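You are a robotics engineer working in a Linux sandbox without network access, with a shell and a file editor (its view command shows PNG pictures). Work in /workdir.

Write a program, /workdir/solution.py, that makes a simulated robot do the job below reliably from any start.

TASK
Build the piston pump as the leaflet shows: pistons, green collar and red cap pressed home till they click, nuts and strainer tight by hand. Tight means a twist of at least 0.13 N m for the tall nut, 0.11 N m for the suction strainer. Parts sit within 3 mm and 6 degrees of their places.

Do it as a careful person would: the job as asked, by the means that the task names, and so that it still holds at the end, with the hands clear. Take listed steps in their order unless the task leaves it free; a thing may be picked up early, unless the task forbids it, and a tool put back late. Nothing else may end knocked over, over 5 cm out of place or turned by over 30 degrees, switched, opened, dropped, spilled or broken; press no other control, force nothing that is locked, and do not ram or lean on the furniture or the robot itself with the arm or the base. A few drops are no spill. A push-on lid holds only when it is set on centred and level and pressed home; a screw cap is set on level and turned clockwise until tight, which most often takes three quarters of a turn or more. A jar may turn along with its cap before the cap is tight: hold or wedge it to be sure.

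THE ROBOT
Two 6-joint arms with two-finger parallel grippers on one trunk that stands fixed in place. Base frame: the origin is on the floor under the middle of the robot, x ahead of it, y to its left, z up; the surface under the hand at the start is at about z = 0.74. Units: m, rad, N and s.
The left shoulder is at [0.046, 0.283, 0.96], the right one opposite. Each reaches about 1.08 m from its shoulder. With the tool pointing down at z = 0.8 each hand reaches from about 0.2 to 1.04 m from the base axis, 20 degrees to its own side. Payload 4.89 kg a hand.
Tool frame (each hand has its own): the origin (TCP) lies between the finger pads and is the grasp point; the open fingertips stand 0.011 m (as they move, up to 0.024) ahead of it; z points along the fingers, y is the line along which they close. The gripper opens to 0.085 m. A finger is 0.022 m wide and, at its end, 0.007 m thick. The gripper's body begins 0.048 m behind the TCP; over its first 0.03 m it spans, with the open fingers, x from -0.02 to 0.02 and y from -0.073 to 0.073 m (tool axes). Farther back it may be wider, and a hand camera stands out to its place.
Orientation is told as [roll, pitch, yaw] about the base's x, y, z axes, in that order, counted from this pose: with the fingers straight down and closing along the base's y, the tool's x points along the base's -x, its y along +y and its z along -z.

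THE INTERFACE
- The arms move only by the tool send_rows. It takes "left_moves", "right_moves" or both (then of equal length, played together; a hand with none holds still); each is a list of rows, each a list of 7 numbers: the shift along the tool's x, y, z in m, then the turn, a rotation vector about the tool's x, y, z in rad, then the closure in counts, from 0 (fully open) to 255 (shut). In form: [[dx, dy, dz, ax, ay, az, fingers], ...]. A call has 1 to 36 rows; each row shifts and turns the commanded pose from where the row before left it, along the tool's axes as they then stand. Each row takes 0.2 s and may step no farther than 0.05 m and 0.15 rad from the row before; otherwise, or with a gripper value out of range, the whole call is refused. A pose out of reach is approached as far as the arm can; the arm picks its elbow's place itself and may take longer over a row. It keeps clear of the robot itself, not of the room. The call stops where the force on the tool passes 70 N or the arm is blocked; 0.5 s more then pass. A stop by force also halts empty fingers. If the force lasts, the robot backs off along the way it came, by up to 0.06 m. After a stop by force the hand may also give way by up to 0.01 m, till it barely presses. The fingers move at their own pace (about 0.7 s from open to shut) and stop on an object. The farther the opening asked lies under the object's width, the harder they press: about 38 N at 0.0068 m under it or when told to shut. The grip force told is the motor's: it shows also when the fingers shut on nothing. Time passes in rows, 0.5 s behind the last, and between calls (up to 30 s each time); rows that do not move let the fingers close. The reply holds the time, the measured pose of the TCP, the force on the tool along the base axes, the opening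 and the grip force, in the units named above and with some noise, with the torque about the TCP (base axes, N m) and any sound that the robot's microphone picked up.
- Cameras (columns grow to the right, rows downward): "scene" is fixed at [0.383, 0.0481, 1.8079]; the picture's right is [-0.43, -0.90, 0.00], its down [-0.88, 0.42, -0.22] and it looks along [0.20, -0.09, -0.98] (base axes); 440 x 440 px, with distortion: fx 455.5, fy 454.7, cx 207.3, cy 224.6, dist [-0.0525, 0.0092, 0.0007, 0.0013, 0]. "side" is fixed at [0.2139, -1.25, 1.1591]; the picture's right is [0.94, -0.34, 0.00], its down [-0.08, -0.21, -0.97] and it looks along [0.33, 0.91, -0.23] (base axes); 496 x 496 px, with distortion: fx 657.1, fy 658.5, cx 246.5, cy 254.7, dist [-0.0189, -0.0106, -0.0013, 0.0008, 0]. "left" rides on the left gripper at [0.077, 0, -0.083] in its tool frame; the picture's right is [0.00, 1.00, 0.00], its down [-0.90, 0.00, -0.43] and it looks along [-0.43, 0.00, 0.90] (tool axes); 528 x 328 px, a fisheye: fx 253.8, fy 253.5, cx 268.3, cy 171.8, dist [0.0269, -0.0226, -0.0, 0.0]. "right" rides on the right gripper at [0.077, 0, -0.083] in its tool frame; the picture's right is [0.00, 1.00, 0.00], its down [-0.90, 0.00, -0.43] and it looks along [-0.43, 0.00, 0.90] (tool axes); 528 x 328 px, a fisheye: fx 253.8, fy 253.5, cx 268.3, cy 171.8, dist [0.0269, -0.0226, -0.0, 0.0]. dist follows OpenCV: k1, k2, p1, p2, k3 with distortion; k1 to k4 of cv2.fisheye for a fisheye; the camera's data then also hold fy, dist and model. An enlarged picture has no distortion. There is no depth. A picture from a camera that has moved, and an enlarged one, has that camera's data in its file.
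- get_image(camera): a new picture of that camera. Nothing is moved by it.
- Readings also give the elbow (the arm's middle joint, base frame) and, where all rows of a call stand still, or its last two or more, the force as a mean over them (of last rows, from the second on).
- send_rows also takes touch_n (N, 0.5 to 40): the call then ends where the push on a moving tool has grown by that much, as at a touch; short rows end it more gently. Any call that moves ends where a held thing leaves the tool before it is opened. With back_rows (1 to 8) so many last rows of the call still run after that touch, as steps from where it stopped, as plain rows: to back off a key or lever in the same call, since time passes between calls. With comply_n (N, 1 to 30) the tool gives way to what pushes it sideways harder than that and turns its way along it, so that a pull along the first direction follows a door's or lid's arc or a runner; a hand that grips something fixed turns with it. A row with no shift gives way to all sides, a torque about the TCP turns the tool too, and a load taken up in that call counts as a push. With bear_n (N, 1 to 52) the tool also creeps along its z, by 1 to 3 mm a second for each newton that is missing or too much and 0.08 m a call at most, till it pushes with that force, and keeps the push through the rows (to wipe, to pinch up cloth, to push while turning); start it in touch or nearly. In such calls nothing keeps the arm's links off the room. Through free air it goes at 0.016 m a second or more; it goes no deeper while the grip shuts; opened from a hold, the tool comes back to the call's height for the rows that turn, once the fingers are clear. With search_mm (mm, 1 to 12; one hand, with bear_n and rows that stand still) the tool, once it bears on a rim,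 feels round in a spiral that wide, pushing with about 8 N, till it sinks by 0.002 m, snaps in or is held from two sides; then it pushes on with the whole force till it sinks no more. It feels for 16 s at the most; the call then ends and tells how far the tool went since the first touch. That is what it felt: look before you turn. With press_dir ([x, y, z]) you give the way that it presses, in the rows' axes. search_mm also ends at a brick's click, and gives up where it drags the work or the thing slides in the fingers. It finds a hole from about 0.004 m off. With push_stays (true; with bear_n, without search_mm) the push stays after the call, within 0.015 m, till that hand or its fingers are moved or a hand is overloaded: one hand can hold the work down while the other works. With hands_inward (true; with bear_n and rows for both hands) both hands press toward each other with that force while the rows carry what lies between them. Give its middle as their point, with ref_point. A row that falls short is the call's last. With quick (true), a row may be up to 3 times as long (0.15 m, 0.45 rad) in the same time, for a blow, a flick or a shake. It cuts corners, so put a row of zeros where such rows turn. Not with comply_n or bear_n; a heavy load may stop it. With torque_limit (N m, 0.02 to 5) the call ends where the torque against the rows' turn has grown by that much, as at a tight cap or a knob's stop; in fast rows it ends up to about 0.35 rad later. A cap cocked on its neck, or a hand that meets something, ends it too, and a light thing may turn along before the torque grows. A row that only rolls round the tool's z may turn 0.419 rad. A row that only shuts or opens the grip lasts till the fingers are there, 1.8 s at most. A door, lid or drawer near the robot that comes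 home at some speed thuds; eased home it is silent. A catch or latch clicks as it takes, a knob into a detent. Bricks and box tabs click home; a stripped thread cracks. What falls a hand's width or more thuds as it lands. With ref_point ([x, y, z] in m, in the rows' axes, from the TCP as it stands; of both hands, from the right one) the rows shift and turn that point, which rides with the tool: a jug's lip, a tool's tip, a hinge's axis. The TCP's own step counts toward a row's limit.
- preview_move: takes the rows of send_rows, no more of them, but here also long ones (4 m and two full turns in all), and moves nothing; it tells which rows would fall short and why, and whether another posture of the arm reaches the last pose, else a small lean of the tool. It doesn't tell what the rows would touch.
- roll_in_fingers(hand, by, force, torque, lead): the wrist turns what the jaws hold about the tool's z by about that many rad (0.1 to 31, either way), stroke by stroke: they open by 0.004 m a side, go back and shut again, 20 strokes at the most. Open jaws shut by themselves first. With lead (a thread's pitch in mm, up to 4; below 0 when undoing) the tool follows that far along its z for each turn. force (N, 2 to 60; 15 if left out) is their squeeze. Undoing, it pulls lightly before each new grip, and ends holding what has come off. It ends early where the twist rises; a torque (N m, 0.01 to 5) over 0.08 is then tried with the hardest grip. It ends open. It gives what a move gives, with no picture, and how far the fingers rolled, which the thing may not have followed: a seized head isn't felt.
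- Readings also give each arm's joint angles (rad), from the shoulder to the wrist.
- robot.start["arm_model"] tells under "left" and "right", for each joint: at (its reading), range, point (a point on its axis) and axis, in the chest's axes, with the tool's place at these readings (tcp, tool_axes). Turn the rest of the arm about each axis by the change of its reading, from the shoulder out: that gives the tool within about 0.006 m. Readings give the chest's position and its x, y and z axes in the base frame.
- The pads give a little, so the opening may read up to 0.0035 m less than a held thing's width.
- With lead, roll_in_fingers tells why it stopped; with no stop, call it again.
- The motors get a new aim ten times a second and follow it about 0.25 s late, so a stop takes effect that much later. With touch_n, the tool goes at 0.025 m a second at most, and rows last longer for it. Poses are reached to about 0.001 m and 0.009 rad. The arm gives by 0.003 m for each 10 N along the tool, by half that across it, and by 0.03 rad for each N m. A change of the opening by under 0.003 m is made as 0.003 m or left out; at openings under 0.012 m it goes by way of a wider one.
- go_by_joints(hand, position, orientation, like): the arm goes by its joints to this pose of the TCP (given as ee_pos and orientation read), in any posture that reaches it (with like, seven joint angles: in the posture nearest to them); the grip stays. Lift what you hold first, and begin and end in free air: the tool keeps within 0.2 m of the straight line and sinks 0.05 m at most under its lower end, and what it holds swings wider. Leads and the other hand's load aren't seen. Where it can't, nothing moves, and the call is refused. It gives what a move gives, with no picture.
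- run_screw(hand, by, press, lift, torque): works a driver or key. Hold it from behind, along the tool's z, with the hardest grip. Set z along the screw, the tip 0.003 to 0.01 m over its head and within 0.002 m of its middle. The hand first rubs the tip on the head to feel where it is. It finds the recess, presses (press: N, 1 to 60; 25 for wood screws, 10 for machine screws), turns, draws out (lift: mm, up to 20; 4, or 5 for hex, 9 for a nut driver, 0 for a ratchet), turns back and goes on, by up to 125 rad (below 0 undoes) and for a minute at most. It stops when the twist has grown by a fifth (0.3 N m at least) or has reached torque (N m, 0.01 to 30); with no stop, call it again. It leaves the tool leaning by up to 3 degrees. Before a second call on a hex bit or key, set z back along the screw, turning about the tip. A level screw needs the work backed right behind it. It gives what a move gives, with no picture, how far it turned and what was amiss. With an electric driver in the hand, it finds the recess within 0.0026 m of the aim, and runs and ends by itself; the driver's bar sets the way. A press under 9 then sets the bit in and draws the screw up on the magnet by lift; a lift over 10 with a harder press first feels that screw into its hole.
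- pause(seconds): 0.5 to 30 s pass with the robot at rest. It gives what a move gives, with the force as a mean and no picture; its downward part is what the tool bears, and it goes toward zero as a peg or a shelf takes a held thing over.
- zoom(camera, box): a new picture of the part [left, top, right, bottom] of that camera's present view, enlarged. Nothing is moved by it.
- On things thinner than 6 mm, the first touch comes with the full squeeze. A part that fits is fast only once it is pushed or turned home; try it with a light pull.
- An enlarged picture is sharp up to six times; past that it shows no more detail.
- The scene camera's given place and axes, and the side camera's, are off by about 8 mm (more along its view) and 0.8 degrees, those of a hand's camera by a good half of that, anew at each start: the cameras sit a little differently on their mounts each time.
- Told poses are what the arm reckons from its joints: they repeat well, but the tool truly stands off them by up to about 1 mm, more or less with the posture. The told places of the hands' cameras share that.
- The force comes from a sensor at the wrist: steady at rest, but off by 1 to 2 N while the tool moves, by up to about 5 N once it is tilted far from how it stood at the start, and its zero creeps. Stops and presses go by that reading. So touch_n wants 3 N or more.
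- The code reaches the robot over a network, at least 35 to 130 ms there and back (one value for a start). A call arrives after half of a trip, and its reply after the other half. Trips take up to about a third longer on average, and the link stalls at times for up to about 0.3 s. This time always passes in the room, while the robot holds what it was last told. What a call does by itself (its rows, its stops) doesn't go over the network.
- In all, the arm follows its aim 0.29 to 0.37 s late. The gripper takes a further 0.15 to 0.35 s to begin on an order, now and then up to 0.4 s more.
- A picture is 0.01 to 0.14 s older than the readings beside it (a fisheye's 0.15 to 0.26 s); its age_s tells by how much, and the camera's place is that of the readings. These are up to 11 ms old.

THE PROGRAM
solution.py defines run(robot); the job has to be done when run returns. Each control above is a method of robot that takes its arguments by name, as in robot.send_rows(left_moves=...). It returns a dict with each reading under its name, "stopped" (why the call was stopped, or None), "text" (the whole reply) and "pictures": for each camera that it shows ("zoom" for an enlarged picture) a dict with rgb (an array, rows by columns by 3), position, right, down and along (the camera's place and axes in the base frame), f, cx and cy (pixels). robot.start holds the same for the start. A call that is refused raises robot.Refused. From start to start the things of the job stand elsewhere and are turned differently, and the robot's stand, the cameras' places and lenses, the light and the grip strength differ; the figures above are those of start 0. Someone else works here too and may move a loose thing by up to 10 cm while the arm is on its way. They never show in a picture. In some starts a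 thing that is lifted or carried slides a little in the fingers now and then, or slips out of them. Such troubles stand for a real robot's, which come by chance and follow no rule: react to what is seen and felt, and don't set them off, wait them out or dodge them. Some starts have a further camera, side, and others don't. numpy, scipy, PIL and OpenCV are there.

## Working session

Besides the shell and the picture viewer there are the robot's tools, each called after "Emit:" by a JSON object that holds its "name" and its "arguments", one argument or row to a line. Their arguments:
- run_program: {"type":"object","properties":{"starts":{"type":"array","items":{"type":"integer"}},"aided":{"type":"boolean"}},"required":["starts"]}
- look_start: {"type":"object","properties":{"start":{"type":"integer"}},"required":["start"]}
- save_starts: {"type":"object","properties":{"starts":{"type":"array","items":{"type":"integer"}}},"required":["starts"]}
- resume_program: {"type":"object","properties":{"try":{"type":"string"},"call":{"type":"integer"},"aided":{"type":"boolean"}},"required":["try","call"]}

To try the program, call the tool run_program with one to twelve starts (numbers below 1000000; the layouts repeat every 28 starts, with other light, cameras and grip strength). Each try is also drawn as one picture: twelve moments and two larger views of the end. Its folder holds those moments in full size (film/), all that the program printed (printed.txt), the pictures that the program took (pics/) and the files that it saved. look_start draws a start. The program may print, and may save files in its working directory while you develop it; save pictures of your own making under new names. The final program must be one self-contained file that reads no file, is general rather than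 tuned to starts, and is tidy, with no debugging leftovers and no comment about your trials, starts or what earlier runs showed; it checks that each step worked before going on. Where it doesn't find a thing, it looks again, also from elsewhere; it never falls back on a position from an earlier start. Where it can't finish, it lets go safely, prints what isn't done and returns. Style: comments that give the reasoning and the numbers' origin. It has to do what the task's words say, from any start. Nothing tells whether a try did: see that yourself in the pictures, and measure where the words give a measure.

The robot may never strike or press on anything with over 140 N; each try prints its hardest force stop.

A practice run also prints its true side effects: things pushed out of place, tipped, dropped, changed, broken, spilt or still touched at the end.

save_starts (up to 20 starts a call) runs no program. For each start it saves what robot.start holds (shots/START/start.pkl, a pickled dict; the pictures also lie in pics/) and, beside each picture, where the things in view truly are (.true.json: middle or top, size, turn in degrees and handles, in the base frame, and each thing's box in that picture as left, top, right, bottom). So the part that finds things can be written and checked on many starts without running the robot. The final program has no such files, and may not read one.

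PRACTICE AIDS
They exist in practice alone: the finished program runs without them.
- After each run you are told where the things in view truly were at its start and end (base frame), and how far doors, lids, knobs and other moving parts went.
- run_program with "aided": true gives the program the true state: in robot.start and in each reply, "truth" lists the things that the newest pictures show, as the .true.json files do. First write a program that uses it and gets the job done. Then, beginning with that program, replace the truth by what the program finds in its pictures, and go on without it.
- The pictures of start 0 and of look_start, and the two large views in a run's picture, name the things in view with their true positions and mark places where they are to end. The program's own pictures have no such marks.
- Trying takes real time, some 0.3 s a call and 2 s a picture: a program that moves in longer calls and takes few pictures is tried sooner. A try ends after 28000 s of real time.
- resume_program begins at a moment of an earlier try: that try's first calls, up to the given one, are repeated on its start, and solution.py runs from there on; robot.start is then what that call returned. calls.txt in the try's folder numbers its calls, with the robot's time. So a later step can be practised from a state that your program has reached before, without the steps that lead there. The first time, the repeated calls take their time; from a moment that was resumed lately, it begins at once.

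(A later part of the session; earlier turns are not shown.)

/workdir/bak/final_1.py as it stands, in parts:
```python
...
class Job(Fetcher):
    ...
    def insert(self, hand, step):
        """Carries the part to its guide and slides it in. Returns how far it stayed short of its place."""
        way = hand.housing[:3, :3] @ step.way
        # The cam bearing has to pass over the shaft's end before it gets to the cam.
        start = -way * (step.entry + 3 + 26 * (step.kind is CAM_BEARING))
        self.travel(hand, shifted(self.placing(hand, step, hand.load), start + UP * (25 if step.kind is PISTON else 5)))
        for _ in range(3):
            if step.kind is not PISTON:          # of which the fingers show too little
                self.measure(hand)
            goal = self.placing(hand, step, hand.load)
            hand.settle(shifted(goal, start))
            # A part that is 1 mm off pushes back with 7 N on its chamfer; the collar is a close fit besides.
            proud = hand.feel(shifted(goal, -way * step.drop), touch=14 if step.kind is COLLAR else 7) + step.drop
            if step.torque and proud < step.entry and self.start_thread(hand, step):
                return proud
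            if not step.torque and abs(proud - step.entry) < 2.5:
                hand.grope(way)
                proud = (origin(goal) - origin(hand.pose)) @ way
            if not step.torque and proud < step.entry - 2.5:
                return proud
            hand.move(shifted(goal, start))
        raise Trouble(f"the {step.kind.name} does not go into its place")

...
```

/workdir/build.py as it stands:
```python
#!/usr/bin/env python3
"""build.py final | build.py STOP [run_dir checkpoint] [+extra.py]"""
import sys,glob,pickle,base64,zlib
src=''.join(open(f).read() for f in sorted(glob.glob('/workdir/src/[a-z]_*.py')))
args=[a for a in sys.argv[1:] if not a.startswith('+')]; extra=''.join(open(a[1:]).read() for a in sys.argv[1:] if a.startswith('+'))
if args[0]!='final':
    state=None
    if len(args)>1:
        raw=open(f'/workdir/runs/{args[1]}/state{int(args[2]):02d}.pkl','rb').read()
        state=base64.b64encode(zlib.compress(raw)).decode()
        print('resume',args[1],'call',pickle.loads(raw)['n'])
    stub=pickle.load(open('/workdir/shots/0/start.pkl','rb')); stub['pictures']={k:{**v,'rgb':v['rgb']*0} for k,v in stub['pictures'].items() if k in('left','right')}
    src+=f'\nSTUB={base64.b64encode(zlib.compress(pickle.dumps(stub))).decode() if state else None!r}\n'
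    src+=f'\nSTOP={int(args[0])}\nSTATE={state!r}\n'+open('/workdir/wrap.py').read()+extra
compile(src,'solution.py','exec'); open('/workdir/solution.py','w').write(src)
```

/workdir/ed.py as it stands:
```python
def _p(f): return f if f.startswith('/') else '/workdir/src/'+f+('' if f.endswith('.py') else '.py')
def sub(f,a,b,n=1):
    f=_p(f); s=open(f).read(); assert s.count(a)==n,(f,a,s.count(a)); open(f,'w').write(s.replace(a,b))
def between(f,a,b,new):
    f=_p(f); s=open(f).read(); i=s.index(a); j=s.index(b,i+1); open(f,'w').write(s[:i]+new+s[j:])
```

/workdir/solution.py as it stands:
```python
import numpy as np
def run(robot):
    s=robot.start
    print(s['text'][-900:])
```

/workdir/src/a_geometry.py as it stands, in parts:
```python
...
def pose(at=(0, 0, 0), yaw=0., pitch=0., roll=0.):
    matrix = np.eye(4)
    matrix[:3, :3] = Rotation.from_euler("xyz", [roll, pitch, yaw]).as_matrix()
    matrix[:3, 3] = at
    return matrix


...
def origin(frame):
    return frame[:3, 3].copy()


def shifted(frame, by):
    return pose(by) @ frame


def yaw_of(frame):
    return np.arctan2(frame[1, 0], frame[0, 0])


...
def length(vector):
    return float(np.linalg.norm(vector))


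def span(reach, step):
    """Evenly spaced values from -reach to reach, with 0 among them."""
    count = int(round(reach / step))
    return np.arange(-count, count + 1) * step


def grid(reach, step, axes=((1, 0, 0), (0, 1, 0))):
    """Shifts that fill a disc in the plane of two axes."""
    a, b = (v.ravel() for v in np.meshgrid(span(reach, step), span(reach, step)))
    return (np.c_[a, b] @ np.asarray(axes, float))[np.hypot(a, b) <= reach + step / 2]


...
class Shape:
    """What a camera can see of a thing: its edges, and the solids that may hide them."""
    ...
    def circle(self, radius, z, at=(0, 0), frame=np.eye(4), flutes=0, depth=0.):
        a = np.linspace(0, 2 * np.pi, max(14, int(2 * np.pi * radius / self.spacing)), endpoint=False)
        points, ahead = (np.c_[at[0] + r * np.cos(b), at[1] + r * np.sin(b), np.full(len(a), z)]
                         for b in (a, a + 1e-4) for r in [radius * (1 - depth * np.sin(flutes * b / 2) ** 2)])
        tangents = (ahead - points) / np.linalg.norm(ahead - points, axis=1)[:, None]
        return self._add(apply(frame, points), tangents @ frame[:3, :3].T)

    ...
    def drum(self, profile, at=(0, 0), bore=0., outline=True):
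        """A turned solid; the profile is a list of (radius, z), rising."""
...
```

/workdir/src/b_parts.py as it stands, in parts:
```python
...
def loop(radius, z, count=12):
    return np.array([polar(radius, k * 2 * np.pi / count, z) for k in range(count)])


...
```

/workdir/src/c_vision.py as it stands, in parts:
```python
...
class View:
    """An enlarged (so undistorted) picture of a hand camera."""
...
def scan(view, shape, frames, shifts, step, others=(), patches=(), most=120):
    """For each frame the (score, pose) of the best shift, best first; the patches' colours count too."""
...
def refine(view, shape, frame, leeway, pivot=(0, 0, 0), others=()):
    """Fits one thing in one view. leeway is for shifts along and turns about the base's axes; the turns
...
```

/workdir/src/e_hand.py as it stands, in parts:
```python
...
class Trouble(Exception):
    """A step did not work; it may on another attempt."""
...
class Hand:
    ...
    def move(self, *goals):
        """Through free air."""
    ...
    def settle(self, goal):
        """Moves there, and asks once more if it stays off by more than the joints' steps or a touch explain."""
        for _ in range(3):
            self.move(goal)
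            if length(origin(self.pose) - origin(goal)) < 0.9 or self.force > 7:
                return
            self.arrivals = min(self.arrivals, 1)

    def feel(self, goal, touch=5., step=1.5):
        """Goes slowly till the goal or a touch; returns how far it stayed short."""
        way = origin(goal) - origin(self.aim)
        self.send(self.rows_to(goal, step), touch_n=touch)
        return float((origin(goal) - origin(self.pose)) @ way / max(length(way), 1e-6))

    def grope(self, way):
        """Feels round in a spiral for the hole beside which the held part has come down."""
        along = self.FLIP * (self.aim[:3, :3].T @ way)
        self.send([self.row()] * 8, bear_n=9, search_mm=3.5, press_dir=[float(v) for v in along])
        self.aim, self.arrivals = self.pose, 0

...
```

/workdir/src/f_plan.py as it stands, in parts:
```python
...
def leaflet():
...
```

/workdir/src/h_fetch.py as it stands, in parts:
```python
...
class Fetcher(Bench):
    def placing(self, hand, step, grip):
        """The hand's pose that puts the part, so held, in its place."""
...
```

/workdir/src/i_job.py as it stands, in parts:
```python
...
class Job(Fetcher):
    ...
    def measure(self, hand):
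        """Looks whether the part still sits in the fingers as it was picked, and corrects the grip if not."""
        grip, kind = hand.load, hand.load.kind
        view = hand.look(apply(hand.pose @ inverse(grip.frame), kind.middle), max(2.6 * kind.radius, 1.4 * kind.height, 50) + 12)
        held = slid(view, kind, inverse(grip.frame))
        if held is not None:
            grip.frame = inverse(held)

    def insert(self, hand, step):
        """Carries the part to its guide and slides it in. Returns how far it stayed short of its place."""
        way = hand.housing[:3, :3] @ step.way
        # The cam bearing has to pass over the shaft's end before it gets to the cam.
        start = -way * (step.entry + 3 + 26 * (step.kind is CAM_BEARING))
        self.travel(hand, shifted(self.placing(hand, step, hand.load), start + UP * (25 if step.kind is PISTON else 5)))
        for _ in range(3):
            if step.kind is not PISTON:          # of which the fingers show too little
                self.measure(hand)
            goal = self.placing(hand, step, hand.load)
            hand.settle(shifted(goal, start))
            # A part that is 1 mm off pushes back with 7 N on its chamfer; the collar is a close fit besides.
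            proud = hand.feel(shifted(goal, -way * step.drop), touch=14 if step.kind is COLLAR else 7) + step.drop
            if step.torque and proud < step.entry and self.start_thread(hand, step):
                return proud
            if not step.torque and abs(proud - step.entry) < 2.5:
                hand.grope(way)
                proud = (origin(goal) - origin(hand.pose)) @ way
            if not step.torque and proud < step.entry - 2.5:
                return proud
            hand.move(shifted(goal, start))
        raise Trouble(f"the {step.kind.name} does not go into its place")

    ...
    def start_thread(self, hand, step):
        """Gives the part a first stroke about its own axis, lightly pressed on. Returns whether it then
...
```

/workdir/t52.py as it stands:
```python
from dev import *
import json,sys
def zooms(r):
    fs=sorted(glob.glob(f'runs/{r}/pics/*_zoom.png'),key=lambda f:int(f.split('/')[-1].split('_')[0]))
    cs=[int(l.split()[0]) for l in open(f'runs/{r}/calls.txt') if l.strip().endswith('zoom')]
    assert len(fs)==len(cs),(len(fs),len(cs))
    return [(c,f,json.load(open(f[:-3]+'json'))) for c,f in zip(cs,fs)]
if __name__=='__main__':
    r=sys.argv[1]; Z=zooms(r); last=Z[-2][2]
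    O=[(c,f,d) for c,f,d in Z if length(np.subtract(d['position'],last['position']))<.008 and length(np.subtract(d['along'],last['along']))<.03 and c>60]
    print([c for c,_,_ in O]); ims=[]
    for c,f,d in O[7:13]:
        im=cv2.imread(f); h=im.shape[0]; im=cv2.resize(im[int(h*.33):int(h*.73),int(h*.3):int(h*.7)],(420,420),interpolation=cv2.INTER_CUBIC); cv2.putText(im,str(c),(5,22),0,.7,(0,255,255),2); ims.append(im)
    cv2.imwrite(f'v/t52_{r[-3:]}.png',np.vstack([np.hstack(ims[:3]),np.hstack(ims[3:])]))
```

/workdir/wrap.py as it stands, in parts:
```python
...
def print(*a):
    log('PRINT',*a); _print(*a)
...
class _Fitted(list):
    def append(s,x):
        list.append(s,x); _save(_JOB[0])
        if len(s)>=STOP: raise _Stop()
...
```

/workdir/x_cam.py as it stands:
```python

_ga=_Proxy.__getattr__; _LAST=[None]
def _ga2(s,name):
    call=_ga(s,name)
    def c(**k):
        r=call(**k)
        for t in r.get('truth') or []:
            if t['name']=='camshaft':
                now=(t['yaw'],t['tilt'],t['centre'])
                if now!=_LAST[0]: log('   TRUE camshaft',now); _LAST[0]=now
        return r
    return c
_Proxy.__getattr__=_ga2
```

```bash
cd /workdir && cat > t53.py <<'E'
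from t52 import *
TR={'045_start120':(585,-65,-88,-88),'045_start126':(535,-15,-90,-90),'045_start127':(635,-115,-88,-88),'045_start100':(685,-66,-91,-91),'046_start101':(535,-166,-78,-78),'046_start104':(685,-15,-88,-74),
'046_start110':(635,-115,-90,-90),'046_start200':(585,-65,-88,-88),'046_start301':(685,-15,-92,-92),'046_start402':(585,-215,-86,-86)}
S=leaflet()
for r,(x,y,t1,t2) in TR.items():
    Z=zooms(r); last=Z[-2][2]
    O=[(c,f,d) for c,f,d in Z if length(np.subtract(d['position'],last['position']))<.012 and length(np.subtract(d['along'],last['along']))<.03 and c>60]
    out=[]; ims=[]
    if len(O)!=19: print(r,len(O),[c for c,_,_ in O])
    for k in (7,8,9,10,11):
        c,f,d=O[k+len(O)-19] if r not in('046_start110',) else O[k]
        d=dict(d,rgb=cv2.imread(f)[...,::-1]); H=pose((x,y,740))
        v=View(d,pose((0,0,5000)),85,np.eye(4),np.ones(3),H)
        oth=lambda H,n:[(s.kind.shape,H@s.place) for s in S[:n]]
        H=scan(v,HOUSING,[shifted(H,UP*z)@pose(yaw=a*DEG) for z in span(9,3) for a in span(2,1)],grid(9,1),1,oth(H,k+1),most=250)[0][1]
        for _ in range(2): sh,H=refine(v,HOUSING,H,[3,3,3,.02,.02,.02],others=oth(H,k+1))
        O_=[(HOUSING,H),*oth(H,k+1)]
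        if k==7:
            P=H@S[7].place; sh,F=refine(v,CAMSHAFT.shape,P,[.5,.5,.3,.01,.01,.3],others=O_[:8]); out.append(f'cam {yaw_of(F)/DEG-t1:5.1f} ({sh:.2f}) |')
        else:
            sb,B=refine(v,CAM_BEARING.shape,H@S[8].place,[.7,.7,0,0,0,0],others=[o for o in O_ if o[0] is not CAM_BEARING.shape])
            ss,Sh=refine(v,Shape(.8).drum([(7,46),(7,62.8),(5.8,64)]).circle(5.8,64).circle(7,62.8),H@S[7].place,[.7,.7,0,0,0,0])
            t=t1 if k==8 else t2
            dv=origin(B)-origin(Sh); dh=origin(B)-origin(H)
            s=f'{np.arctan2(dv[1],dv[0])/DEG-t:5.1f}/{np.arctan2(dh[1],dh[0])/DEG-t:5.1f}'
            if k>8:
                P=H@S[9].place; C=scan(v,COLLAR.shape,[P@pose(yaw=a*DEG) for a in range(0,18,2)],grid(1,.5),.5)[0][1]
                sc,C=refine(v,COLLAR.shape,C,[.7,.7,0,0,0,.1],others=[o for o in O_ if o[0] is not COLLAR.shape]); dc=origin(B)-origin(C); s+=f'/{np.arctan2(dc[1],dc[0])/DEG-t:5.1f}'
            out.append(s+' |')
    print(r,t1,t2,*out)
E
python3 t53.py
```

```text
045_start120 -88 -88 cam  -4.7 (0.84) |   1.6/ -2.7 |   0.1/ -3.7/-12.0 |   0.6/ -3.1/-11.4 |  -0.4/ -3.1/-12.3 |
045_start126 -90 -90 cam   5.5 (0.89) |   3.9/ 17.3 |  -1.9/  6.3/-20.3 |  -1.9/  6.3/-19.8 |   3.5/  6.3/-20.9 |
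045_start127 -88 -88 cam  -0.2 (0.82) |  -4.2/ -1.6 |  -1.4/  6.9/-17.1 |  -1.2/  6.8/-17.2 |  -4.2/  5.6/-17.8 |
045_start100 -91 -91 cam   0.3 (0.91) |   5.8/  4.6 |   5.6/  7.0/-16.4 |   4.6/  7.5/-17.0 |   5.8/  8.0/-17.1 |
046_start101 -78 -78 cam  -1.7 (0.89) | -15.9/-13.4 | -25.8/-18.8/-30.6 | -26.4/-19.6/-30.4 | -19.3/-17.0/-26.6 |
046_start104 -88 -74 cam  -5.0 (0.83) |  -4.2/-16.8 |  -4.3/-15.3/-10.1 |  -5.5/-17.1/-10.0 |  -4.4/-15.5/-10.5 |
046_start110 -90 -90 cam   1.7 (0.89) |  -9.6/ -7.5 |   7.0/  1.2/ -5.4 |   5.7/ -0.2/ -5.0 |  -5.9/ -9.8/-10.5 |
046_start200 -88 -88 cam   1.5 (0.92) |  -7.3/ -5.1 |  -5.7/  5.5/-24.5 |  -6.5/  5.2/-24.4 |  -7.4/  1.6/-23.7 |
046_start301 -92 -92 cam  -0.1 (0.85) |   4.7/ -4.1 | -15.1/ -4.8/-25.2 | -14.7/ -4.8/-24.6 | -14.4/ -4.8/-24.8 |
046_start402 -86 -86 cam  -3.5 (0.92) |  -5.1/ -1.8 |  -4.9/ -0.5/-14.8 |  -4.2/  0.5/-15.0 |  -4.7/  0.4/-15.2 |
```

```bash
cd /workdir && python3 - <<'E'
from ed import *
sub('i_job','''        for _ in range(3):
            if step.kind is not PISTON:          # of which the fingers show too little
                self.measure(hand)
            goal = self.placing(hand, step, hand.load)
''','''        # A spiral search twirls the camshaft in its bearing. There it is the last resort, after two straight
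        # tries and six more a chamfer's width aside.
        straight = [0, 0, *loop(1.2, 0, 6)] * (step.kind in (CAMSHAFT, CAM_BEARING, COLLAR))
        for attempt, aside in enumerate([*straight, 0, 0, 0]):
            if step.kind is not PISTON:          # of which the fingers show too little
                self.measure(hand)
            goal = shifted(self.placing(hand, step, hand.load), aside)
''')
sub('i_job','''            if not step.torque and abs(proud - step.entry) < 2.5:
''','''            if not step.torque and abs(proud - step.entry) < 2.5 and attempt >= len(straight):
''')
E
cat > x_off.py <<'E'

_pl=Job.placing
def _pl2(j,hand,step,grip):
    off={CAMSHAFT:(-1.2,-1.4,0),CAM_BEARING:(-1.6,1.0,0),COLLAR:(.6,-1.8,0)}.get(step.kind,0)
    return shifted(_pl(j,hand,step,grip),off)
Job.placing=_pl2
E
./build.py 10 047_start104 7 +x_cam.py +x_off.py
```

```text
resume 047_start104 call 269
```

Emit:
{"name": "resume_program", "arguments": {
  "try": "047_start104",
  "call": 269,
  "aided": true
}}

```text
start 104: the program ran to its end; ended at 651 s after 140 calls; force stops 0; side effects: none; picture: runs/053_start104/film.png
truly, at the start (base frame, m): main bearing middle [0.517, -0.148, 0.746], turned -123.0 degrees; camshaft middle [0.752, 0.129, 0.772], turned -27.0 degrees; cam bearing middle [0.537, -0.033, 0.747], turned 70.0 degrees; pump element middle [0.554, 0.065, 0.753], turned -167.0 degrees; transfer tube middle [0.753, -0.356, 0.755], turned -74.0 degrees; pump element middle [0.59, 0.202, 0.753], turned 176.0 degrees; transfer tube middle [0.571, -0.122, 0.755], turned -5.0 degrees; pump element middle [0.619, 0.259, 0.753], turned -165.0 degrees; transfer tube middle [0.583, -0.169, 0.755], turned -31.0 degrees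; collector ring middle [0.738, -0.463, 0.755], turned 77.0 degrees; sprung piston middle [0.785, 0.266, 0.758], turned -90.0 degrees; tall nut middle [0.653, -0.182, 0.77], turned -90.0 degrees; sprung piston middle [0.785, 0.22, 0.758], turned -90.0 degrees; tall nut middle [0.728, -0.234, 0.762], turned -79.0 degrees; sprung piston middle [0.785, 0.174, 0.758], turned -90.0 degrees; tall nut middle [0.671, -0.22, 0.762], turned -104.0 degrees
truly, at the end (base frame, m): main bearing middle [0.685, -0.015, 0.773], turned -137.0 degrees; camshaft middle [0.685, -0.017, 0.789], turned -89.0 degrees; cam bearing middle [0.685, -0.017, 0.788], turned 102.0 degrees; pump element middle [0.659, 0.029, 0.787], turned -43.0 degrees; transfer tube middle [0.753, -0.356, 0.755], turned -74.0 degrees; pump element middle [0.659, -0.06, 0.787], turned 54.0 degrees; transfer tube middle [0.571, -0.122, 0.755], turned -5.0 degrees; pump element middle [0.736, -0.016, 0.787], turned 170.0 degrees; transfer tube middle [0.583, -0.169, 0.755], turned -31.0 degrees; collector ring middle [0.738, -0.463, 0.755], turned 77.0 degrees; sprung piston middle [0.721, -0.016, 0.788], turned -90.0 degrees; tall nut middle [0.653, -0.182, 0.77], turned -90.0 degrees; sprung piston middle [0.667, 0.016, 0.788], turned 30.0 degrees; tall nut middle [0.728, -0.234, 0.762], turned -79.0 degrees; sprung piston middle [0.666, -0.047, 0.788], turned 150.0 degrees; tall nut middle [0.671, -0.22, 0.762], turned -104.0 degrees
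Attempt 1: the green collar is not in the fingers as it should be.
fitted 10 calls 409 real 447
```

```bash
cd /workdir && grep "touch_n=7\|touch_n=14\|search_mm\|TRUE\|<insert\|<tamp\|PRINT\|housing moved\|checkpoint\|SLID" runs/053_start104/log.txt | cut -c1-190
```

```text
==== checkpoint 7 resumed
   TRUE camshaft (-27.0, 0, [0.752, 0.129, 0.772])
   TRUE camshaft (-27.0, 0, [0.752, 0.13, 0.772])
   TRUE camshaft (-88.0, 0, [0.683, -0.019, 0.819])
   TRUE camshaft (-88.0, 0, [0.684, -0.019, 0.819])
   TRUE camshaft (-88.0, 0, [0.684, -0.019, 0.814])
285  left=17 touch_n=7 c=255 | t477 at[ -0.3  -1.4  87.4 -59.9   0.    0.3] err[0.7 0.5 0.1] F[ 2.7  2.6 -0.1] Tq[-0.01 -0.04  0.  ] w14.1 f35.1 || 
   TRUE camshaft (-88.0, 0, [0.684, -0.018, 0.789])
   <insert> ('camshaft', 0.1)
   <tamp> ('camshaft', -1.9, '')
==== checkpoint 8 call 291 real 305s
   housing moved [ 0.1  -0.46 -0.01]
313  left=23 touch_n=7 c=255 | t517 at[-1.1 -1.7 84.7 -0.  -0.  -0.4] err[ 0.7 -0.7  3.6] F[ 1.3 -0.2 -0.1] Tq[-0.13  0.12  0.  ] w38.1 f34.5 || stopped in row 23 (left hand): the force on t
   TRUE camshaft (-88.0, 0, [0.684, -0.017, 0.789])
318  left=24 touch_n=7 c=255 | t526 at[-1.1 -1.8 84.6 -0.  -0.  -0.3] err[ 0.7 -0.8  3.5] F[ 2.3 -2.3  3.8] Tq[-0.13  0.01  0.  ] w38.1 f34.4 || 
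323  left=24 touch_n=7 c=255 | t534 at[-0.6 -1.2 82.4 -0.   0.2 -0.2] err[-0.  -0.2  1.3] F[ 1.4 -2.5 -0.1] Tq[-0.11  0.04  0.01] w38.1 f34.5 || 
   TRUE camshaft (-88.0, 1, [0.684, -0.017, 0.789])
   <insert> ('cam bearing', 9.8)
   TRUE camshaft (-88.0, 0, [0.685, -0.017, 0.789])
   <tamp> ('cam bearing', -1.6, '')
==== checkpoint 9 call 329 real 356s
   housing moved [ 0.33 -0.4   0.02]
PRINT Attempt 1: the green collar is not in the fingers as it should be.
   housing moved [-0.12 -0.1   0.  ]
388  left=18 touch_n=14 c=255 | t621 at[  0.9  -1.3 106.2  -0.   -0.1  -0.2] err[ 0.1  0.5 22.7] F[ 1.2  0.5 -0.9] Tq[-0.03  0.1   0.04] w32.6 f35.0 || stopped in row 9 (left hand): the forc
   TRUE camshaft (-89.0, 0, [0.685, -0.017, 0.789])
393  left=19 touch_n=14 c=255 | t627 at[  1.1  -0.9 105.9  -0.1  -0.1  -0.1] err[ 0.3  0.9 22.4] F[ 1.   0.5 -1.2] Tq[-0.06  0.1  -0.02] w32.6 f34.9 || stopped in row 10 (left hand): the for
398  left=19 touch_n=14 c=255 | t633 at[  2.1  -1.2 106.    0.5   0.4  -0. ] err[ 0.1  0.6 22.5] F[0.2 0.9 0.2] Tq[-0.04  0.06  0.02] w32.6 f34.7 || stopped in row 11 (left hand): the force 
   held@401 green collar kept 0.57 SLID [ -0.1    0.65 -27.9   30.16   5.04   3.05] from [ -0.19   0.05 -26.52  30.03  -0.16   0.04] score 0.44
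403  left=19 touch_n=14 c=255 | t639 at[ -1.5  -0.6 105.2  -0.1  -6.1   0.1] err[ 0.1  0.7 20.5] F[0.6 0.1 0.1] Tq[0.05 0.11 0.01] w32.6 f34.8 || stopped in row 12 (left hand): the force on 
   <insert> ('green collar', 22.5)
   <tamp> ('green collar', -0.2, 'snap')
==== checkpoint 10 call 409 real 447s
```

```bash
cd /workdir && cat > solution.py <<'E'
def run(robot):
    print(*[l for l in robot.start['text'].split('\n') if l.startswith(('right_ee','right_wrist','right_mean','the ','stopped','heard'))],sep='\n')
E
grep -h -B1 "search_mm" runs/030_start46/log.txt runs/032_start65/log.txt runs/034_start34/log.txt runs/047_start101/log.txt runs/044_start42/log.txt | sed 's/Tq.*||//' | cut -c1-250
```

```text
709  right=10 touch_n=7 c=255 | t1288 at[-26.8  37.5 130.   -0.1   0.   -0.2] err[ 0.7 -0.6  8.8] F[ 1.1 -2.1 -1.2]  stopped in row 8 (right hand): the force on the tool changed by as much as was asked; the commanded pose now lies on the row's line, 
710  right=8 bear_n=9 search_mm=3.5 press_dir=[-0.  0.  1.] c=255 | t1296 at[-25.8  37.3 121.5   0.    0.5  -0.3] err[ 1.  -0.2 -8.5] F[ 1.2 -1.1  0.8]  the right tool went since the first touch: [0.0015, -0.0001, 0.0002] / stopped in row 8 (right ha
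--
137  right=13 touch_n=7 c=255 | t225 at[-28.8  49.8  83.1 120.2   0.2   0. ] err[-0.4  0.7 13.6] F[-1.1  0.4 -2.2]  stopped in row 6 (right hand): the force on the tool changed by as much as was asked; the commanded pose now lies on the row's line, a
138  right=8 bear_n=9 search_mm=3.5 press_dir=[-0. -0.  1.] c=255 | t231 at[-29.9  48.9  70.2 120.2   0.1  -0.7] err[ -1.1  -0.9 -12.9] F[-0.3  1.4 -1.7]  the right tool went since the first touch: [-0.0012, -0.001, 0.0004] / stopped in row 8 (right 
--
454  right=19 touch_n=7 c=255 | t725 at[-26.9  36.5 121.4  36.    0.1   0.2] err[-0.2 -0.1 23. ] F[-0.6  0.8 -3.4]  stopped in row 7 (right hand): the force on the tool changed by as much as was asked; the commanded pose now lies on the row's line, a
455  right=8 bear_n=9 search_mm=3.5 press_dir=[-0. -0.  1.] c=255 | t733 at[-26.7  37.7  99.1  35.4   0.4  -0.4] err[  0.2   1.2 -22.3] F[-0.5  0.5 -2.1]  the right tool went since the first touch: [0.0004, 0.001, -0.0002] / stopped in row 8 (right h
--
702  right=10 touch_n=7 c=255 | t1206 at[-27.3  37.9 130.9  -0.1  -0.1  -0. ] err[ 0.9 -0.2  9.8] F[0.9 2.1 1.2]  stopped in row 7 (right hand): the force on the tool changed by as much as was asked; the commanded pose now lies on the row's line, as 
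703  right=8 bear_n=9 search_mm=3.5 press_dir=[0. 0. 1.] c=255 | t1210 at[-25.9  37.8 120.3  -0.2   0.1  -0.1] err[  1.4  -0.1 -10.6] F[0.  1.6 0.8]  the right tool went since the first touch: [0.0017, 0.0, -0.0107] / heard: snap / stopped in row 8 (
--
462  right=19 touch_n=7 c=255 | t765 at[ 42.7  15.3 123.7 -70.4  -0.   -0.6] err[-0.   0.2 23. ] F[-1.   0.2 -1.1]  stopped in row 7 (right hand): the force on the tool changed by as much as was asked; the commanded pose now lies on the row's line, a
463  right=8 bear_n=9 search_mm=3.5 press_dir=[0.   0.01 1.  ] c=255 | t774 at[ 43.5  15.2 100.5 -71.4  -1.   -0.5] err[  0.8  -0.1 -23.2] F[-0.8 -1.  -1. ]  the right tool went since the first touch: [0.0005, -0.0001, -0.0233] / stopped in row 8 (ri
--
82  right=5 touch_n=7 c=255 | t145 at[-1.2  0.9 60.4 -0.3  0.1 -0.1] err[-0.4  0.9  2.5] F[-0.5  0.6  0.2]  stopped in row 5 (right hand): the force on the tool changed by as much as was asked; the commanded pose now lies on the row's line, as far al
83  right=8 bear_n=9 search_mm=3.5 press_dir=[-0.  0.  1.] c=255 | t151 at[-1.4  1.8 55.9  0.4  0.3 -0.2] err[-0.2  0.9 -4.5] F[-0.4 -0.2  0.6]  the right tool went since the first touch: [-0.0002, 0.0011, 0.0001] / stopped in row 8 (right hand): it 
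--
   TRUE camshaft (-92.0, 0, [0.536, -0.169, 0.811])
291  right=8 bear_n=9 search_mm=3.5 press_dir=[-0.  0.  1.] c=255 | t481 at[  0.7   0.8  86.8 134.8  -0.3   0.3] err[ -0.2   1.6 -22.2] F[-0.6  0.6  0.4]  the right tool went since the first touch: [-0.0003, 0.0014, -0.022] / stopped in row 8 (right 
--
226  right=13 touch_n=7 c=255 | t398 at[-24.7  43.9  83.4  29.7   0.3  -0.1] err[ 0.4 -0.4 13.7] F[-0.1  0.  -1.3]  stopped in row 7 (right hand): the force on the tool changed by as much as was asked; the commanded pose now lies on the row's line, a
227  right=8 bear_n=9 search_mm=3.5 press_dir=[-0.  0.  1.] c=255 | t404 at[-25.8  42.7  69.8  29.7  -0.3   0.2] err[ -1.   -1.2 -13.6] F[-0.1  1.3 -1.1]  the right tool went since the first touch: [-0.0009, -0.0011, 0.0001] / stopped in row 8 (right
```

Emit:
{"name": "resume_program", "arguments": {
  "try": "046_start101",
  "call": 279
}}

```text
start 101: the program ran to its end; ended at 467 s after 0 calls; force stops 0; side effects: radial shaft is still touched; picture: runs/054_start101/film.png
truly, at the start (base frame, m): main bearing middle [0.523, 0.181, 0.746], turned 76.0 degrees; camshaft middle [0.373, -0.227, 0.772], turned 120.0 degrees; cam bearing middle [0.597, 0.222, 0.747], turned -102.0 degrees; pump element middle [0.367, -0.063, 0.753], turned 150.0 degrees; transfer tube middle [0.426, -0.352, 0.755], turned 81.0 degrees; pump element middle [0.564, -0.037, 0.753], turned -148.0 degrees; transfer tube middle [0.413, -0.054, 0.755], turned 170.0 degrees; pump element middle [0.559, 0.117, 0.753], turned -172.0 degrees; transfer tube middle [0.52, -0.542, 0.755], turned -96.0 degrees; collector ring middle [0.631, -0.546, 0.755], turned -178.0 degrees; sprung piston middle [0.635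, 0.116, 0.758], turned -90.0 degrees; tall nut middle [0.572, -0.374, 0.762], turned -116.0 degrees; sprung piston middle [0.635, 0.07, 0.758], turned -90.0 degrees; tall nut middle [0.524, -0.372, 0.762], turned -113.0 degrees; sprung piston middle [0.635, 0.024, 0.758], turned -90.0 degrees; tall nut middle [0.503, -0.428, 0.77], turned -90.0 degrees
truly, at the end (base frame, m): main bearing middle [0.535, -0.165, 0.773], turned 30.0 degrees; camshaft middle [0.534, -0.17, 0.811], turned -90.0 degrees; cam bearing middle [0.597, 0.222, 0.747], turned -102.0 degrees; pump element middle [0.509, -0.21, 0.787], turned 51.0 degrees; transfer tube middle [0.426, -0.352, 0.755], turned 81.0 degrees; pump element middle [0.586, -0.166, 0.787], turned 175.0 degrees; transfer tube middle [0.413, -0.054, 0.755], turned 170.0 degrees; pump element middle [0.51, -0.121, 0.787], turned -44.0 degrees; transfer tube middle [0.52, -0.542, 0.755], turned -96.0 degrees; collector ring middle [0.631, -0.546, 0.755], turned -178.0 degrees; sprung piston middle [0.517, -0.197, 0.788], turned 150.0 degrees; tall nut middle [0.572, -0.374, 0.762], turned -116.0 degrees; sprung piston middle [0.517, -0.134, 0.788], turned 31.0 degrees; tall nut middle [0.524, -0.372, 0.762], turned -113.0 degrees; sprung piston middle [0.571, -0.166, 0.788], turned -90.0 degrees; tall nut middle [0.503, -0.428, 0.77], turned -90.0 degrees
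right_ee_pos: [0.5354, -0.1664, 0.849]
right_wrist_force: [0.4, 0.8, -0.2]
right_wrist_torque: [-0.03, -0.04, 0.01]
stopped in row 6 (right hand): the force on the tool changed by as much as was asked; the commanded pose now lies on the row's line, as far along as the tool got
```

Emit:
{"name": "resume_program", "arguments": {
  "try": "046_start101",
  "call": 280
}}

```text
start 101: the program ran to its end; ended at 478 s after 0 calls; force stops 0; side effects: radial shaft is still touched; picture: runs/055_start101/film.png
truly, at the start (base frame, m): main bearing middle [0.523, 0.181, 0.746], turned 76.0 degrees; camshaft middle [0.373, -0.227, 0.772], turned 120.0 degrees; cam bearing middle [0.597, 0.222, 0.747], turned -102.0 degrees; pump element middle [0.367, -0.063, 0.753], turned 150.0 degrees; transfer tube middle [0.426, -0.352, 0.755], turned 81.0 degrees; pump element middle [0.564, -0.037, 0.753], turned -148.0 degrees; transfer tube middle [0.413, -0.054, 0.755], turned 170.0 degrees; pump element middle [0.559, 0.117, 0.753], turned -172.0 degrees; transfer tube middle [0.52, -0.542, 0.755], turned -96.0 degrees; collector ring middle [0.631, -0.546, 0.755], turned -178.0 degrees; sprung piston middle [0.635, 0.116, 0.758], turned -90.0 degrees; tall nut middle [0.572, -0.374, 0.762], turned -116.0 degrees; sprung piston middle [0.635, 0.07, 0.758], turned -90.0 degrees; tall nut middle [0.524, -0.372, 0.762], turned -113.0 degrees; sprung piston middle [0.635, 0.024, 0.758], turned -90.0 degrees; tall nut middle [0.503, -0.428, 0.77], turned -90.0 degrees
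truly, at the end (base frame, m): main bearing middle [0.535, -0.166, 0.773], turned 30.0 degrees; camshaft middle [0.534, -0.17, 0.801], turned -80.0 degrees; cam bearing middle [0.597, 0.222, 0.747], turned -102.0 degrees; pump element middle [0.509, -0.21, 0.787], turned 53.0 degrees; transfer tube middle [0.426, -0.352, 0.755], turned 81.0 degrees; pump element middle [0.586, -0.166, 0.787], turned 171.0 degrees; transfer tube middle [0.413, -0.054, 0.755], turned 170.0 degrees; pump element middle [0.51, -0.121, 0.787], turned -43.0 degrees; transfer tube middle [0.52, -0.542, 0.755], turned -96.0 degrees; collector ring middle [0.631, -0.546, 0.755], turned -178.0 degrees; sprung piston middle [0.517, -0.197, 0.788], turned 150.0 degrees; tall nut middle [0.572, -0.374, 0.762], turned -116.0 degrees; sprung piston middle [0.517, -0.134, 0.788], turned 31.0 degrees; tall nut middle [0.524, -0.372, 0.762], turned -113.0 degrees; sprung piston middle [0.571, -0.166, 0.788], turned -90.0 degrees; tall nut middle [0.503, -0.428, 0.77], turned -90.0 degrees
right_ee_pos: [0.5339, -0.1687, 0.8384]
right_wrist_force: [0.6, 0.6, 0.4]
right_mean force: [-0.29, 1.94, 5.34]
right_wrist_torque: [-0.03, 0.01, 0.01]
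the right tool went since the first touch: [-0.0018, -0.0026, -0.0106]
stopped in row 8 (right hand): it sank and bears again, or is held from two sides; the commanded pose is now the measured one
```

```bash
cd /workdir && python3 - <<'E'
from ed import *
between('i_job','        # A spiral search twirls','        raise Trouble(f"the {step.kind.name} does not go into its place")','''        # A spiral search twirls the camshaft in its bearing, so there it comes only after straight tries: on
        # the spot, and a chamfer's width to each side.
        straight = [0, *loop(1.3, 0, 4)] * (step.kind in (CAMSHAFT, CAM_BEARING, COLLAR))
        for attempt, aside in enumerate([*straight, 0, 0, 0]):
            if step.kind is not PISTON:          # of which the fingers show too little
                self.measure(hand)
            goal = shifted(self.placing(hand, step, hand.load), aside)
            hand.settle(shifted(goal, start))
            for touch in (7, 10):                # a part that is 1 mm off pushes back with 7 N till its chamfer takes it in
                proud = hand.feel(shifted(goal, -way * step.drop), touch) + step.drop
                on_rim = not step.torque and abs(proud - step.entry) < 2.5
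                if not on_rim:
                    break
            if on_rim and attempt >= len(straight):
                hand.grope(way)
                proud = (origin(goal) - origin(hand.pose)) @ way
            if proud < step.entry and self.start_thread(hand, step) if step.torque else proud < step.entry - 2.5:
                return proud
            hand.move(shifted(goal, start))
''')
E
sed -n '/def insert/,/does not go into/p' src/i_job.py; ./build.py 10 047_start104 7 +x_cam.py +x_off.py
```

```text
    def insert(self, hand, step):
        """Carries the part to its guide and slides it in. Returns how far it stayed short of its place."""
        way = hand.housing[:3, :3] @ step.way
        # The cam bearing has to pass over the shaft's end before it gets to the cam.
        start = -way * (step.entry + 3 + 26 * (step.kind is CAM_BEARING))
        self.travel(hand, shifted(self.placing(hand, step, hand.load), start + UP * (25 if step.kind is PISTON else 5)))
        # A spiral search twirls the camshaft in its bearing, so there it comes only after straight tries: on
        # the spot, and a chamfer's width to each side.
        straight = [0, *loop(1.3, 0, 4)] * (step.kind in (CAMSHAFT, CAM_BEARING, COLLAR))
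        for attempt, aside in enumerate([*straight, 0, 0, 0]):
            if step.kind is not PISTON:          # of which the fingers show too little
                self.measure(hand)
            goal = shifted(self.placing(hand, step, hand.load), aside)
            hand.settle(shifted(goal, start))
            for touch in (7, 10):                # a part that is 1 mm off pushes back with 7 N till its chamfer takes it in
                proud = hand.feel(shifted(goal, -way * step.drop), touch) + step.drop
                on_rim = not step.torque and abs(proud - step.entry) < 2.5
                if not on_rim:
                    break
            if on_rim and attempt >= len(straight):
                hand.grope(way)
                proud = (origin(goal) - origin(hand.pose)) @ way
            if proud < step.entry and self.start_thread(hand, step) if step.torque else proud < step.entry - 2.5:
                return proud
            hand.move(shifted(goal, start))
        raise Trouble(f"the {step.kind.name} does not go into its place")
resume 047_start104 call 269
```

Emit:
{"name": "resume_program", "arguments": {
  "try": "047_start104",
  "call": 269,
  "aided": true
}}

```text
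start 104: the program ran to its end; ended at 585 s after 94 calls; force stops 0; side effects: none; picture: runs/056_start104/film.png
truly, at the start (base frame, m): main bearing middle [0.517, -0.148, 0.746], turned -123.0 degrees; camshaft middle [0.752, 0.129, 0.772], turned -27.0 degrees; cam bearing middle [0.537, -0.033, 0.747], turned 70.0 degrees; pump element middle [0.554, 0.065, 0.753], turned -167.0 degrees; transfer tube middle [0.753, -0.356, 0.755], turned -74.0 degrees; pump element middle [0.59, 0.202, 0.753], turned 176.0 degrees; transfer tube middle [0.571, -0.122, 0.755], turned -5.0 degrees; pump element middle [0.619, 0.259, 0.753], turned -165.0 degrees; transfer tube middle [0.583, -0.169, 0.755], turned -31.0 degrees; collector ring middle [0.738, -0.463, 0.755], turned 77.0 degrees; sprung piston middle [0.785, 0.266, 0.758], turned -90.0 degrees; tall nut middle [0.653, -0.182, 0.77], turned -90.0 degrees; sprung piston middle [0.785, 0.22, 0.758], turned -90.0 degrees; tall nut middle [0.728, -0.234, 0.762], turned -79.0 degrees; sprung piston middle [0.785, 0.174, 0.758], turned -90.0 degrees; tall nut middle [0.671, -0.22, 0.762], turned -104.0 degrees
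truly, at the end (base frame, m): main bearing middle [0.684, -0.015, 0.773], turned -137.0 degrees; camshaft middle [0.685, -0.018, 0.789], turned -88.0 degrees; cam bearing middle [0.685, -0.017, 0.788], turned 101.0 degrees; pump element middle [0.659, 0.029, 0.787], turned -45.0 degrees; transfer tube middle [0.753, -0.356, 0.755], turned -74.0 degrees; pump element middle [0.659, -0.06, 0.787], turned 50.0 degrees; transfer tube middle [0.571, -0.122, 0.755], turned -5.0 degrees; pump element middle [0.736, -0.016, 0.787], turned 177.0 degrees; transfer tube middle [0.583, -0.169, 0.755], turned -31.0 degrees; collector ring middle [0.738, -0.463, 0.755], turned 77.0 degrees; sprung piston middle [0.721, -0.016, 0.788], turned -90.0 degrees; tall nut middle [0.653, -0.182, 0.77], turned -90.0 degrees; sprung piston middle [0.667, 0.016, 0.788], turned 30.0 degrees; tall nut middle [0.728, -0.234, 0.762], turned -79.0 degrees; sprung piston middle [0.666, -0.047, 0.788], turned 150.0 degrees; tall nut middle [0.671, -0.22, 0.762], turned -104.0 degrees
fitted 10 calls 363 real 120
```

```bash
cd /workdir && grep "touch_n=7\|touch_n=10 \|search_mm\|TRUE\|<insert\|<tamp\|PRINT\|housing moved\|checkpoint\|SLID" runs/056_start104/log.txt | cut -c1-190
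```

```text
==== checkpoint 7 resumed
   TRUE camshaft (-27.0, 0, [0.752, 0.129, 0.772])
   TRUE camshaft (-88.0, 0, [0.684, -0.018, 0.819])
   TRUE camshaft (-88.0, 0, [0.684, -0.018, 0.815])
   TRUE camshaft (-88.0, 0, [0.683, -0.019, 0.814])
286  left=17 touch_n=7 c=255 | t478 at[ -0.5  -1.1  87.7 -60.   -0.1   0.4] err[0.6 0.6 0.2] F[ 3.8  2.  -1.2] Tq[0. 0. 0.] w14.1 f34.5 || 
   TRUE camshaft (-88.0, 1, [0.684, -0.018, 0.789])
   <insert> ('camshaft', 0.2)
   TRUE camshaft (-88.0, 0, [0.684, -0.018, 0.789])
   <tamp> ('camshaft', -1.9, '')
==== checkpoint 8 call 292 real 36s
   housing moved [ 0.17 -0.79  0.01]
314  left=24 touch_n=7 c=255 | t518 at[-0.8 -1.6 83.6 -0.1 -0.2 -0.2] err[ 0.5 -0.6  3.7] F[ 1.7 -2.   4.2] Tq[-0.18 -0.03  0.01] w38.1 f34.8 || 
315  left=1 touch_n=10 c=255 | t519 at[-1.  -1.3 80.3 -0.1 -0.1  0. ] err[ 0.3 -0.3  0.4] F[ 2.6 -1.7 -0.4] Tq[-0.04  0.02  0.02] w38.1 f34.4 || 
   TRUE camshaft (-88.0, 1, [0.684, -0.017, 0.789])
   <insert> ('cam bearing', 8.5)
   TRUE camshaft (-88.0, 0, [0.684, -0.017, 0.789])
   <tamp> ('cam bearing', -1.9, '')
==== checkpoint 9 call 321 real 72s
   housing moved [-0.1   0.19  0.  ]
345  left=19 touch_n=7 c=255 | t559 at[ -0.   -1.5 106.2  -0.2   0.1   0. ] err[-0.8  0.3 22.8] F[ 0.   0.4 -0.4] Tq[0.01 0.09 0.02] w32.6 f35.0 || stopped in row 7 (left hand): the force on
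346  left=16 touch_n=10 c=255 | t561 at[ -0.   -1.5 105.9  -0.2  -0.    0. ] err[-0.8  0.3 22.5] F[ 0.8  0.  -1. ] Tq[0.   0.12 0.  ] w32.6 f34.7 || stopped in row 5 (left hand): the force o
   TRUE camshaft (-88.0, 0, [0.684, -0.018, 0.789])
351  left=19 touch_n=7 c=255 | t566 at[  1.4  -1.9 106.4   0.3   0.1   0. ] err[-0.7 -0.1 23. ] F[ 0.1  0.2 -0.3] Tq[ 0.01  0.07 -0.01] w32.6 f34.2 || stopped in row 7 (left hand): the force
352  left=16 touch_n=10 c=255 | t568 at[  1.3  -1.8 106.2  -0.2   0.1   0. ] err[-0.8  0.  22.8] F[ 0.4  0.4 -1.2] Tq[-0.01  0.08  0.  ] w32.6 f35.5 || stopped in row 6 (left hand): the forc
357  left=19 touch_n=7 c=255 | t575 at[ 0.7 -0.5 84.2 -0.2 -0.4  0.2] err[-0.1  0.   0.8] F[ 0.7 -0.3 -1.2] Tq[0.04 0.09 0.01] w32.6 f35.1 || 
   TRUE camshaft (-88.0, 0, [0.685, -0.018, 0.789])
   <insert> ('green collar', 2.8)
   <tamp> ('green collar', -0.1, 'snap')
==== checkpoint 10 call 363 real 120s
```

```bash
cd /workdir && python3 - <<'E'
from ed import *
sub('i_job','''            if proud < step.entry and self.start_thread(hand, step) if step.torque else proud < step.entry - 2.5:
                return proud
''','''            if step.torque and proud < step.entry and self.start_thread(hand, step):
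                return proud
            if not step.torque and proud < step.entry - 2.5:
                return proud
''')
E
./build.py final && cp solution.py bak/final_2.py && cp -r src bak/src_k && md5sum solution.py && diff bak/final_1.py solution.py | head -50; python3 -c "print([(s,s%28) for s in (504,533,562,591,621,650,679,709,739,768,797,834)])"
```

```text
a030b0fe0c8f2068fa91b89391c67f89  solution.py
1739c1739,1742
<         for _ in range(3):
---
>         # A spiral search twirls the camshaft in its bearing, so there it comes only after straight tries: on
>         # the spot, and a chamfer's width to each side.
>         straight = [0, *loop(1.3, 0, 4)] * (step.kind in (CAMSHAFT, CAM_BEARING, COLLAR))
>         for attempt, aside in enumerate([*straight, 0, 0, 0]):
1742c1745
<             goal = self.placing(hand, step, hand.load)
---
>             goal = shifted(self.placing(hand, step, hand.load), aside)
1744,1748c1747,1752
<             # A part that is 1 mm off pushes back with 7 N on its chamfer; the collar is a close fit besides.
<             proud = hand.feel(shifted(goal, -way * step.drop), touch=14 if step.kind is COLLAR else 7) + step.drop
<             if step.torque and proud < step.entry and self.start_thread(hand, step):
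<                 return proud
<             if not step.torque and abs(proud - step.entry) < 2.5:
---
>             for touch in (7, 10):                # a part that is 1 mm off pushes back with 7 N till its chamfer takes it in
>                 proud = hand.feel(shifted(goal, -way * step.drop), touch) + step.drop
>                 on_rim = not step.torque and abs(proud - step.entry) < 2.5
>                 if not on_rim:
>                     break
>             if on_rim and attempt >= len(straight):
1750a1755,1756
>             if step.torque and proud < step.entry and self.start_thread(hand, step):
>                 return proud
[(504, 0), (533, 1), (562, 2), (591, 3), (621, 5), (650, 6), (679, 7), (709, 9), (739, 11), (768, 12), (797, 13), (834, 22)]
```

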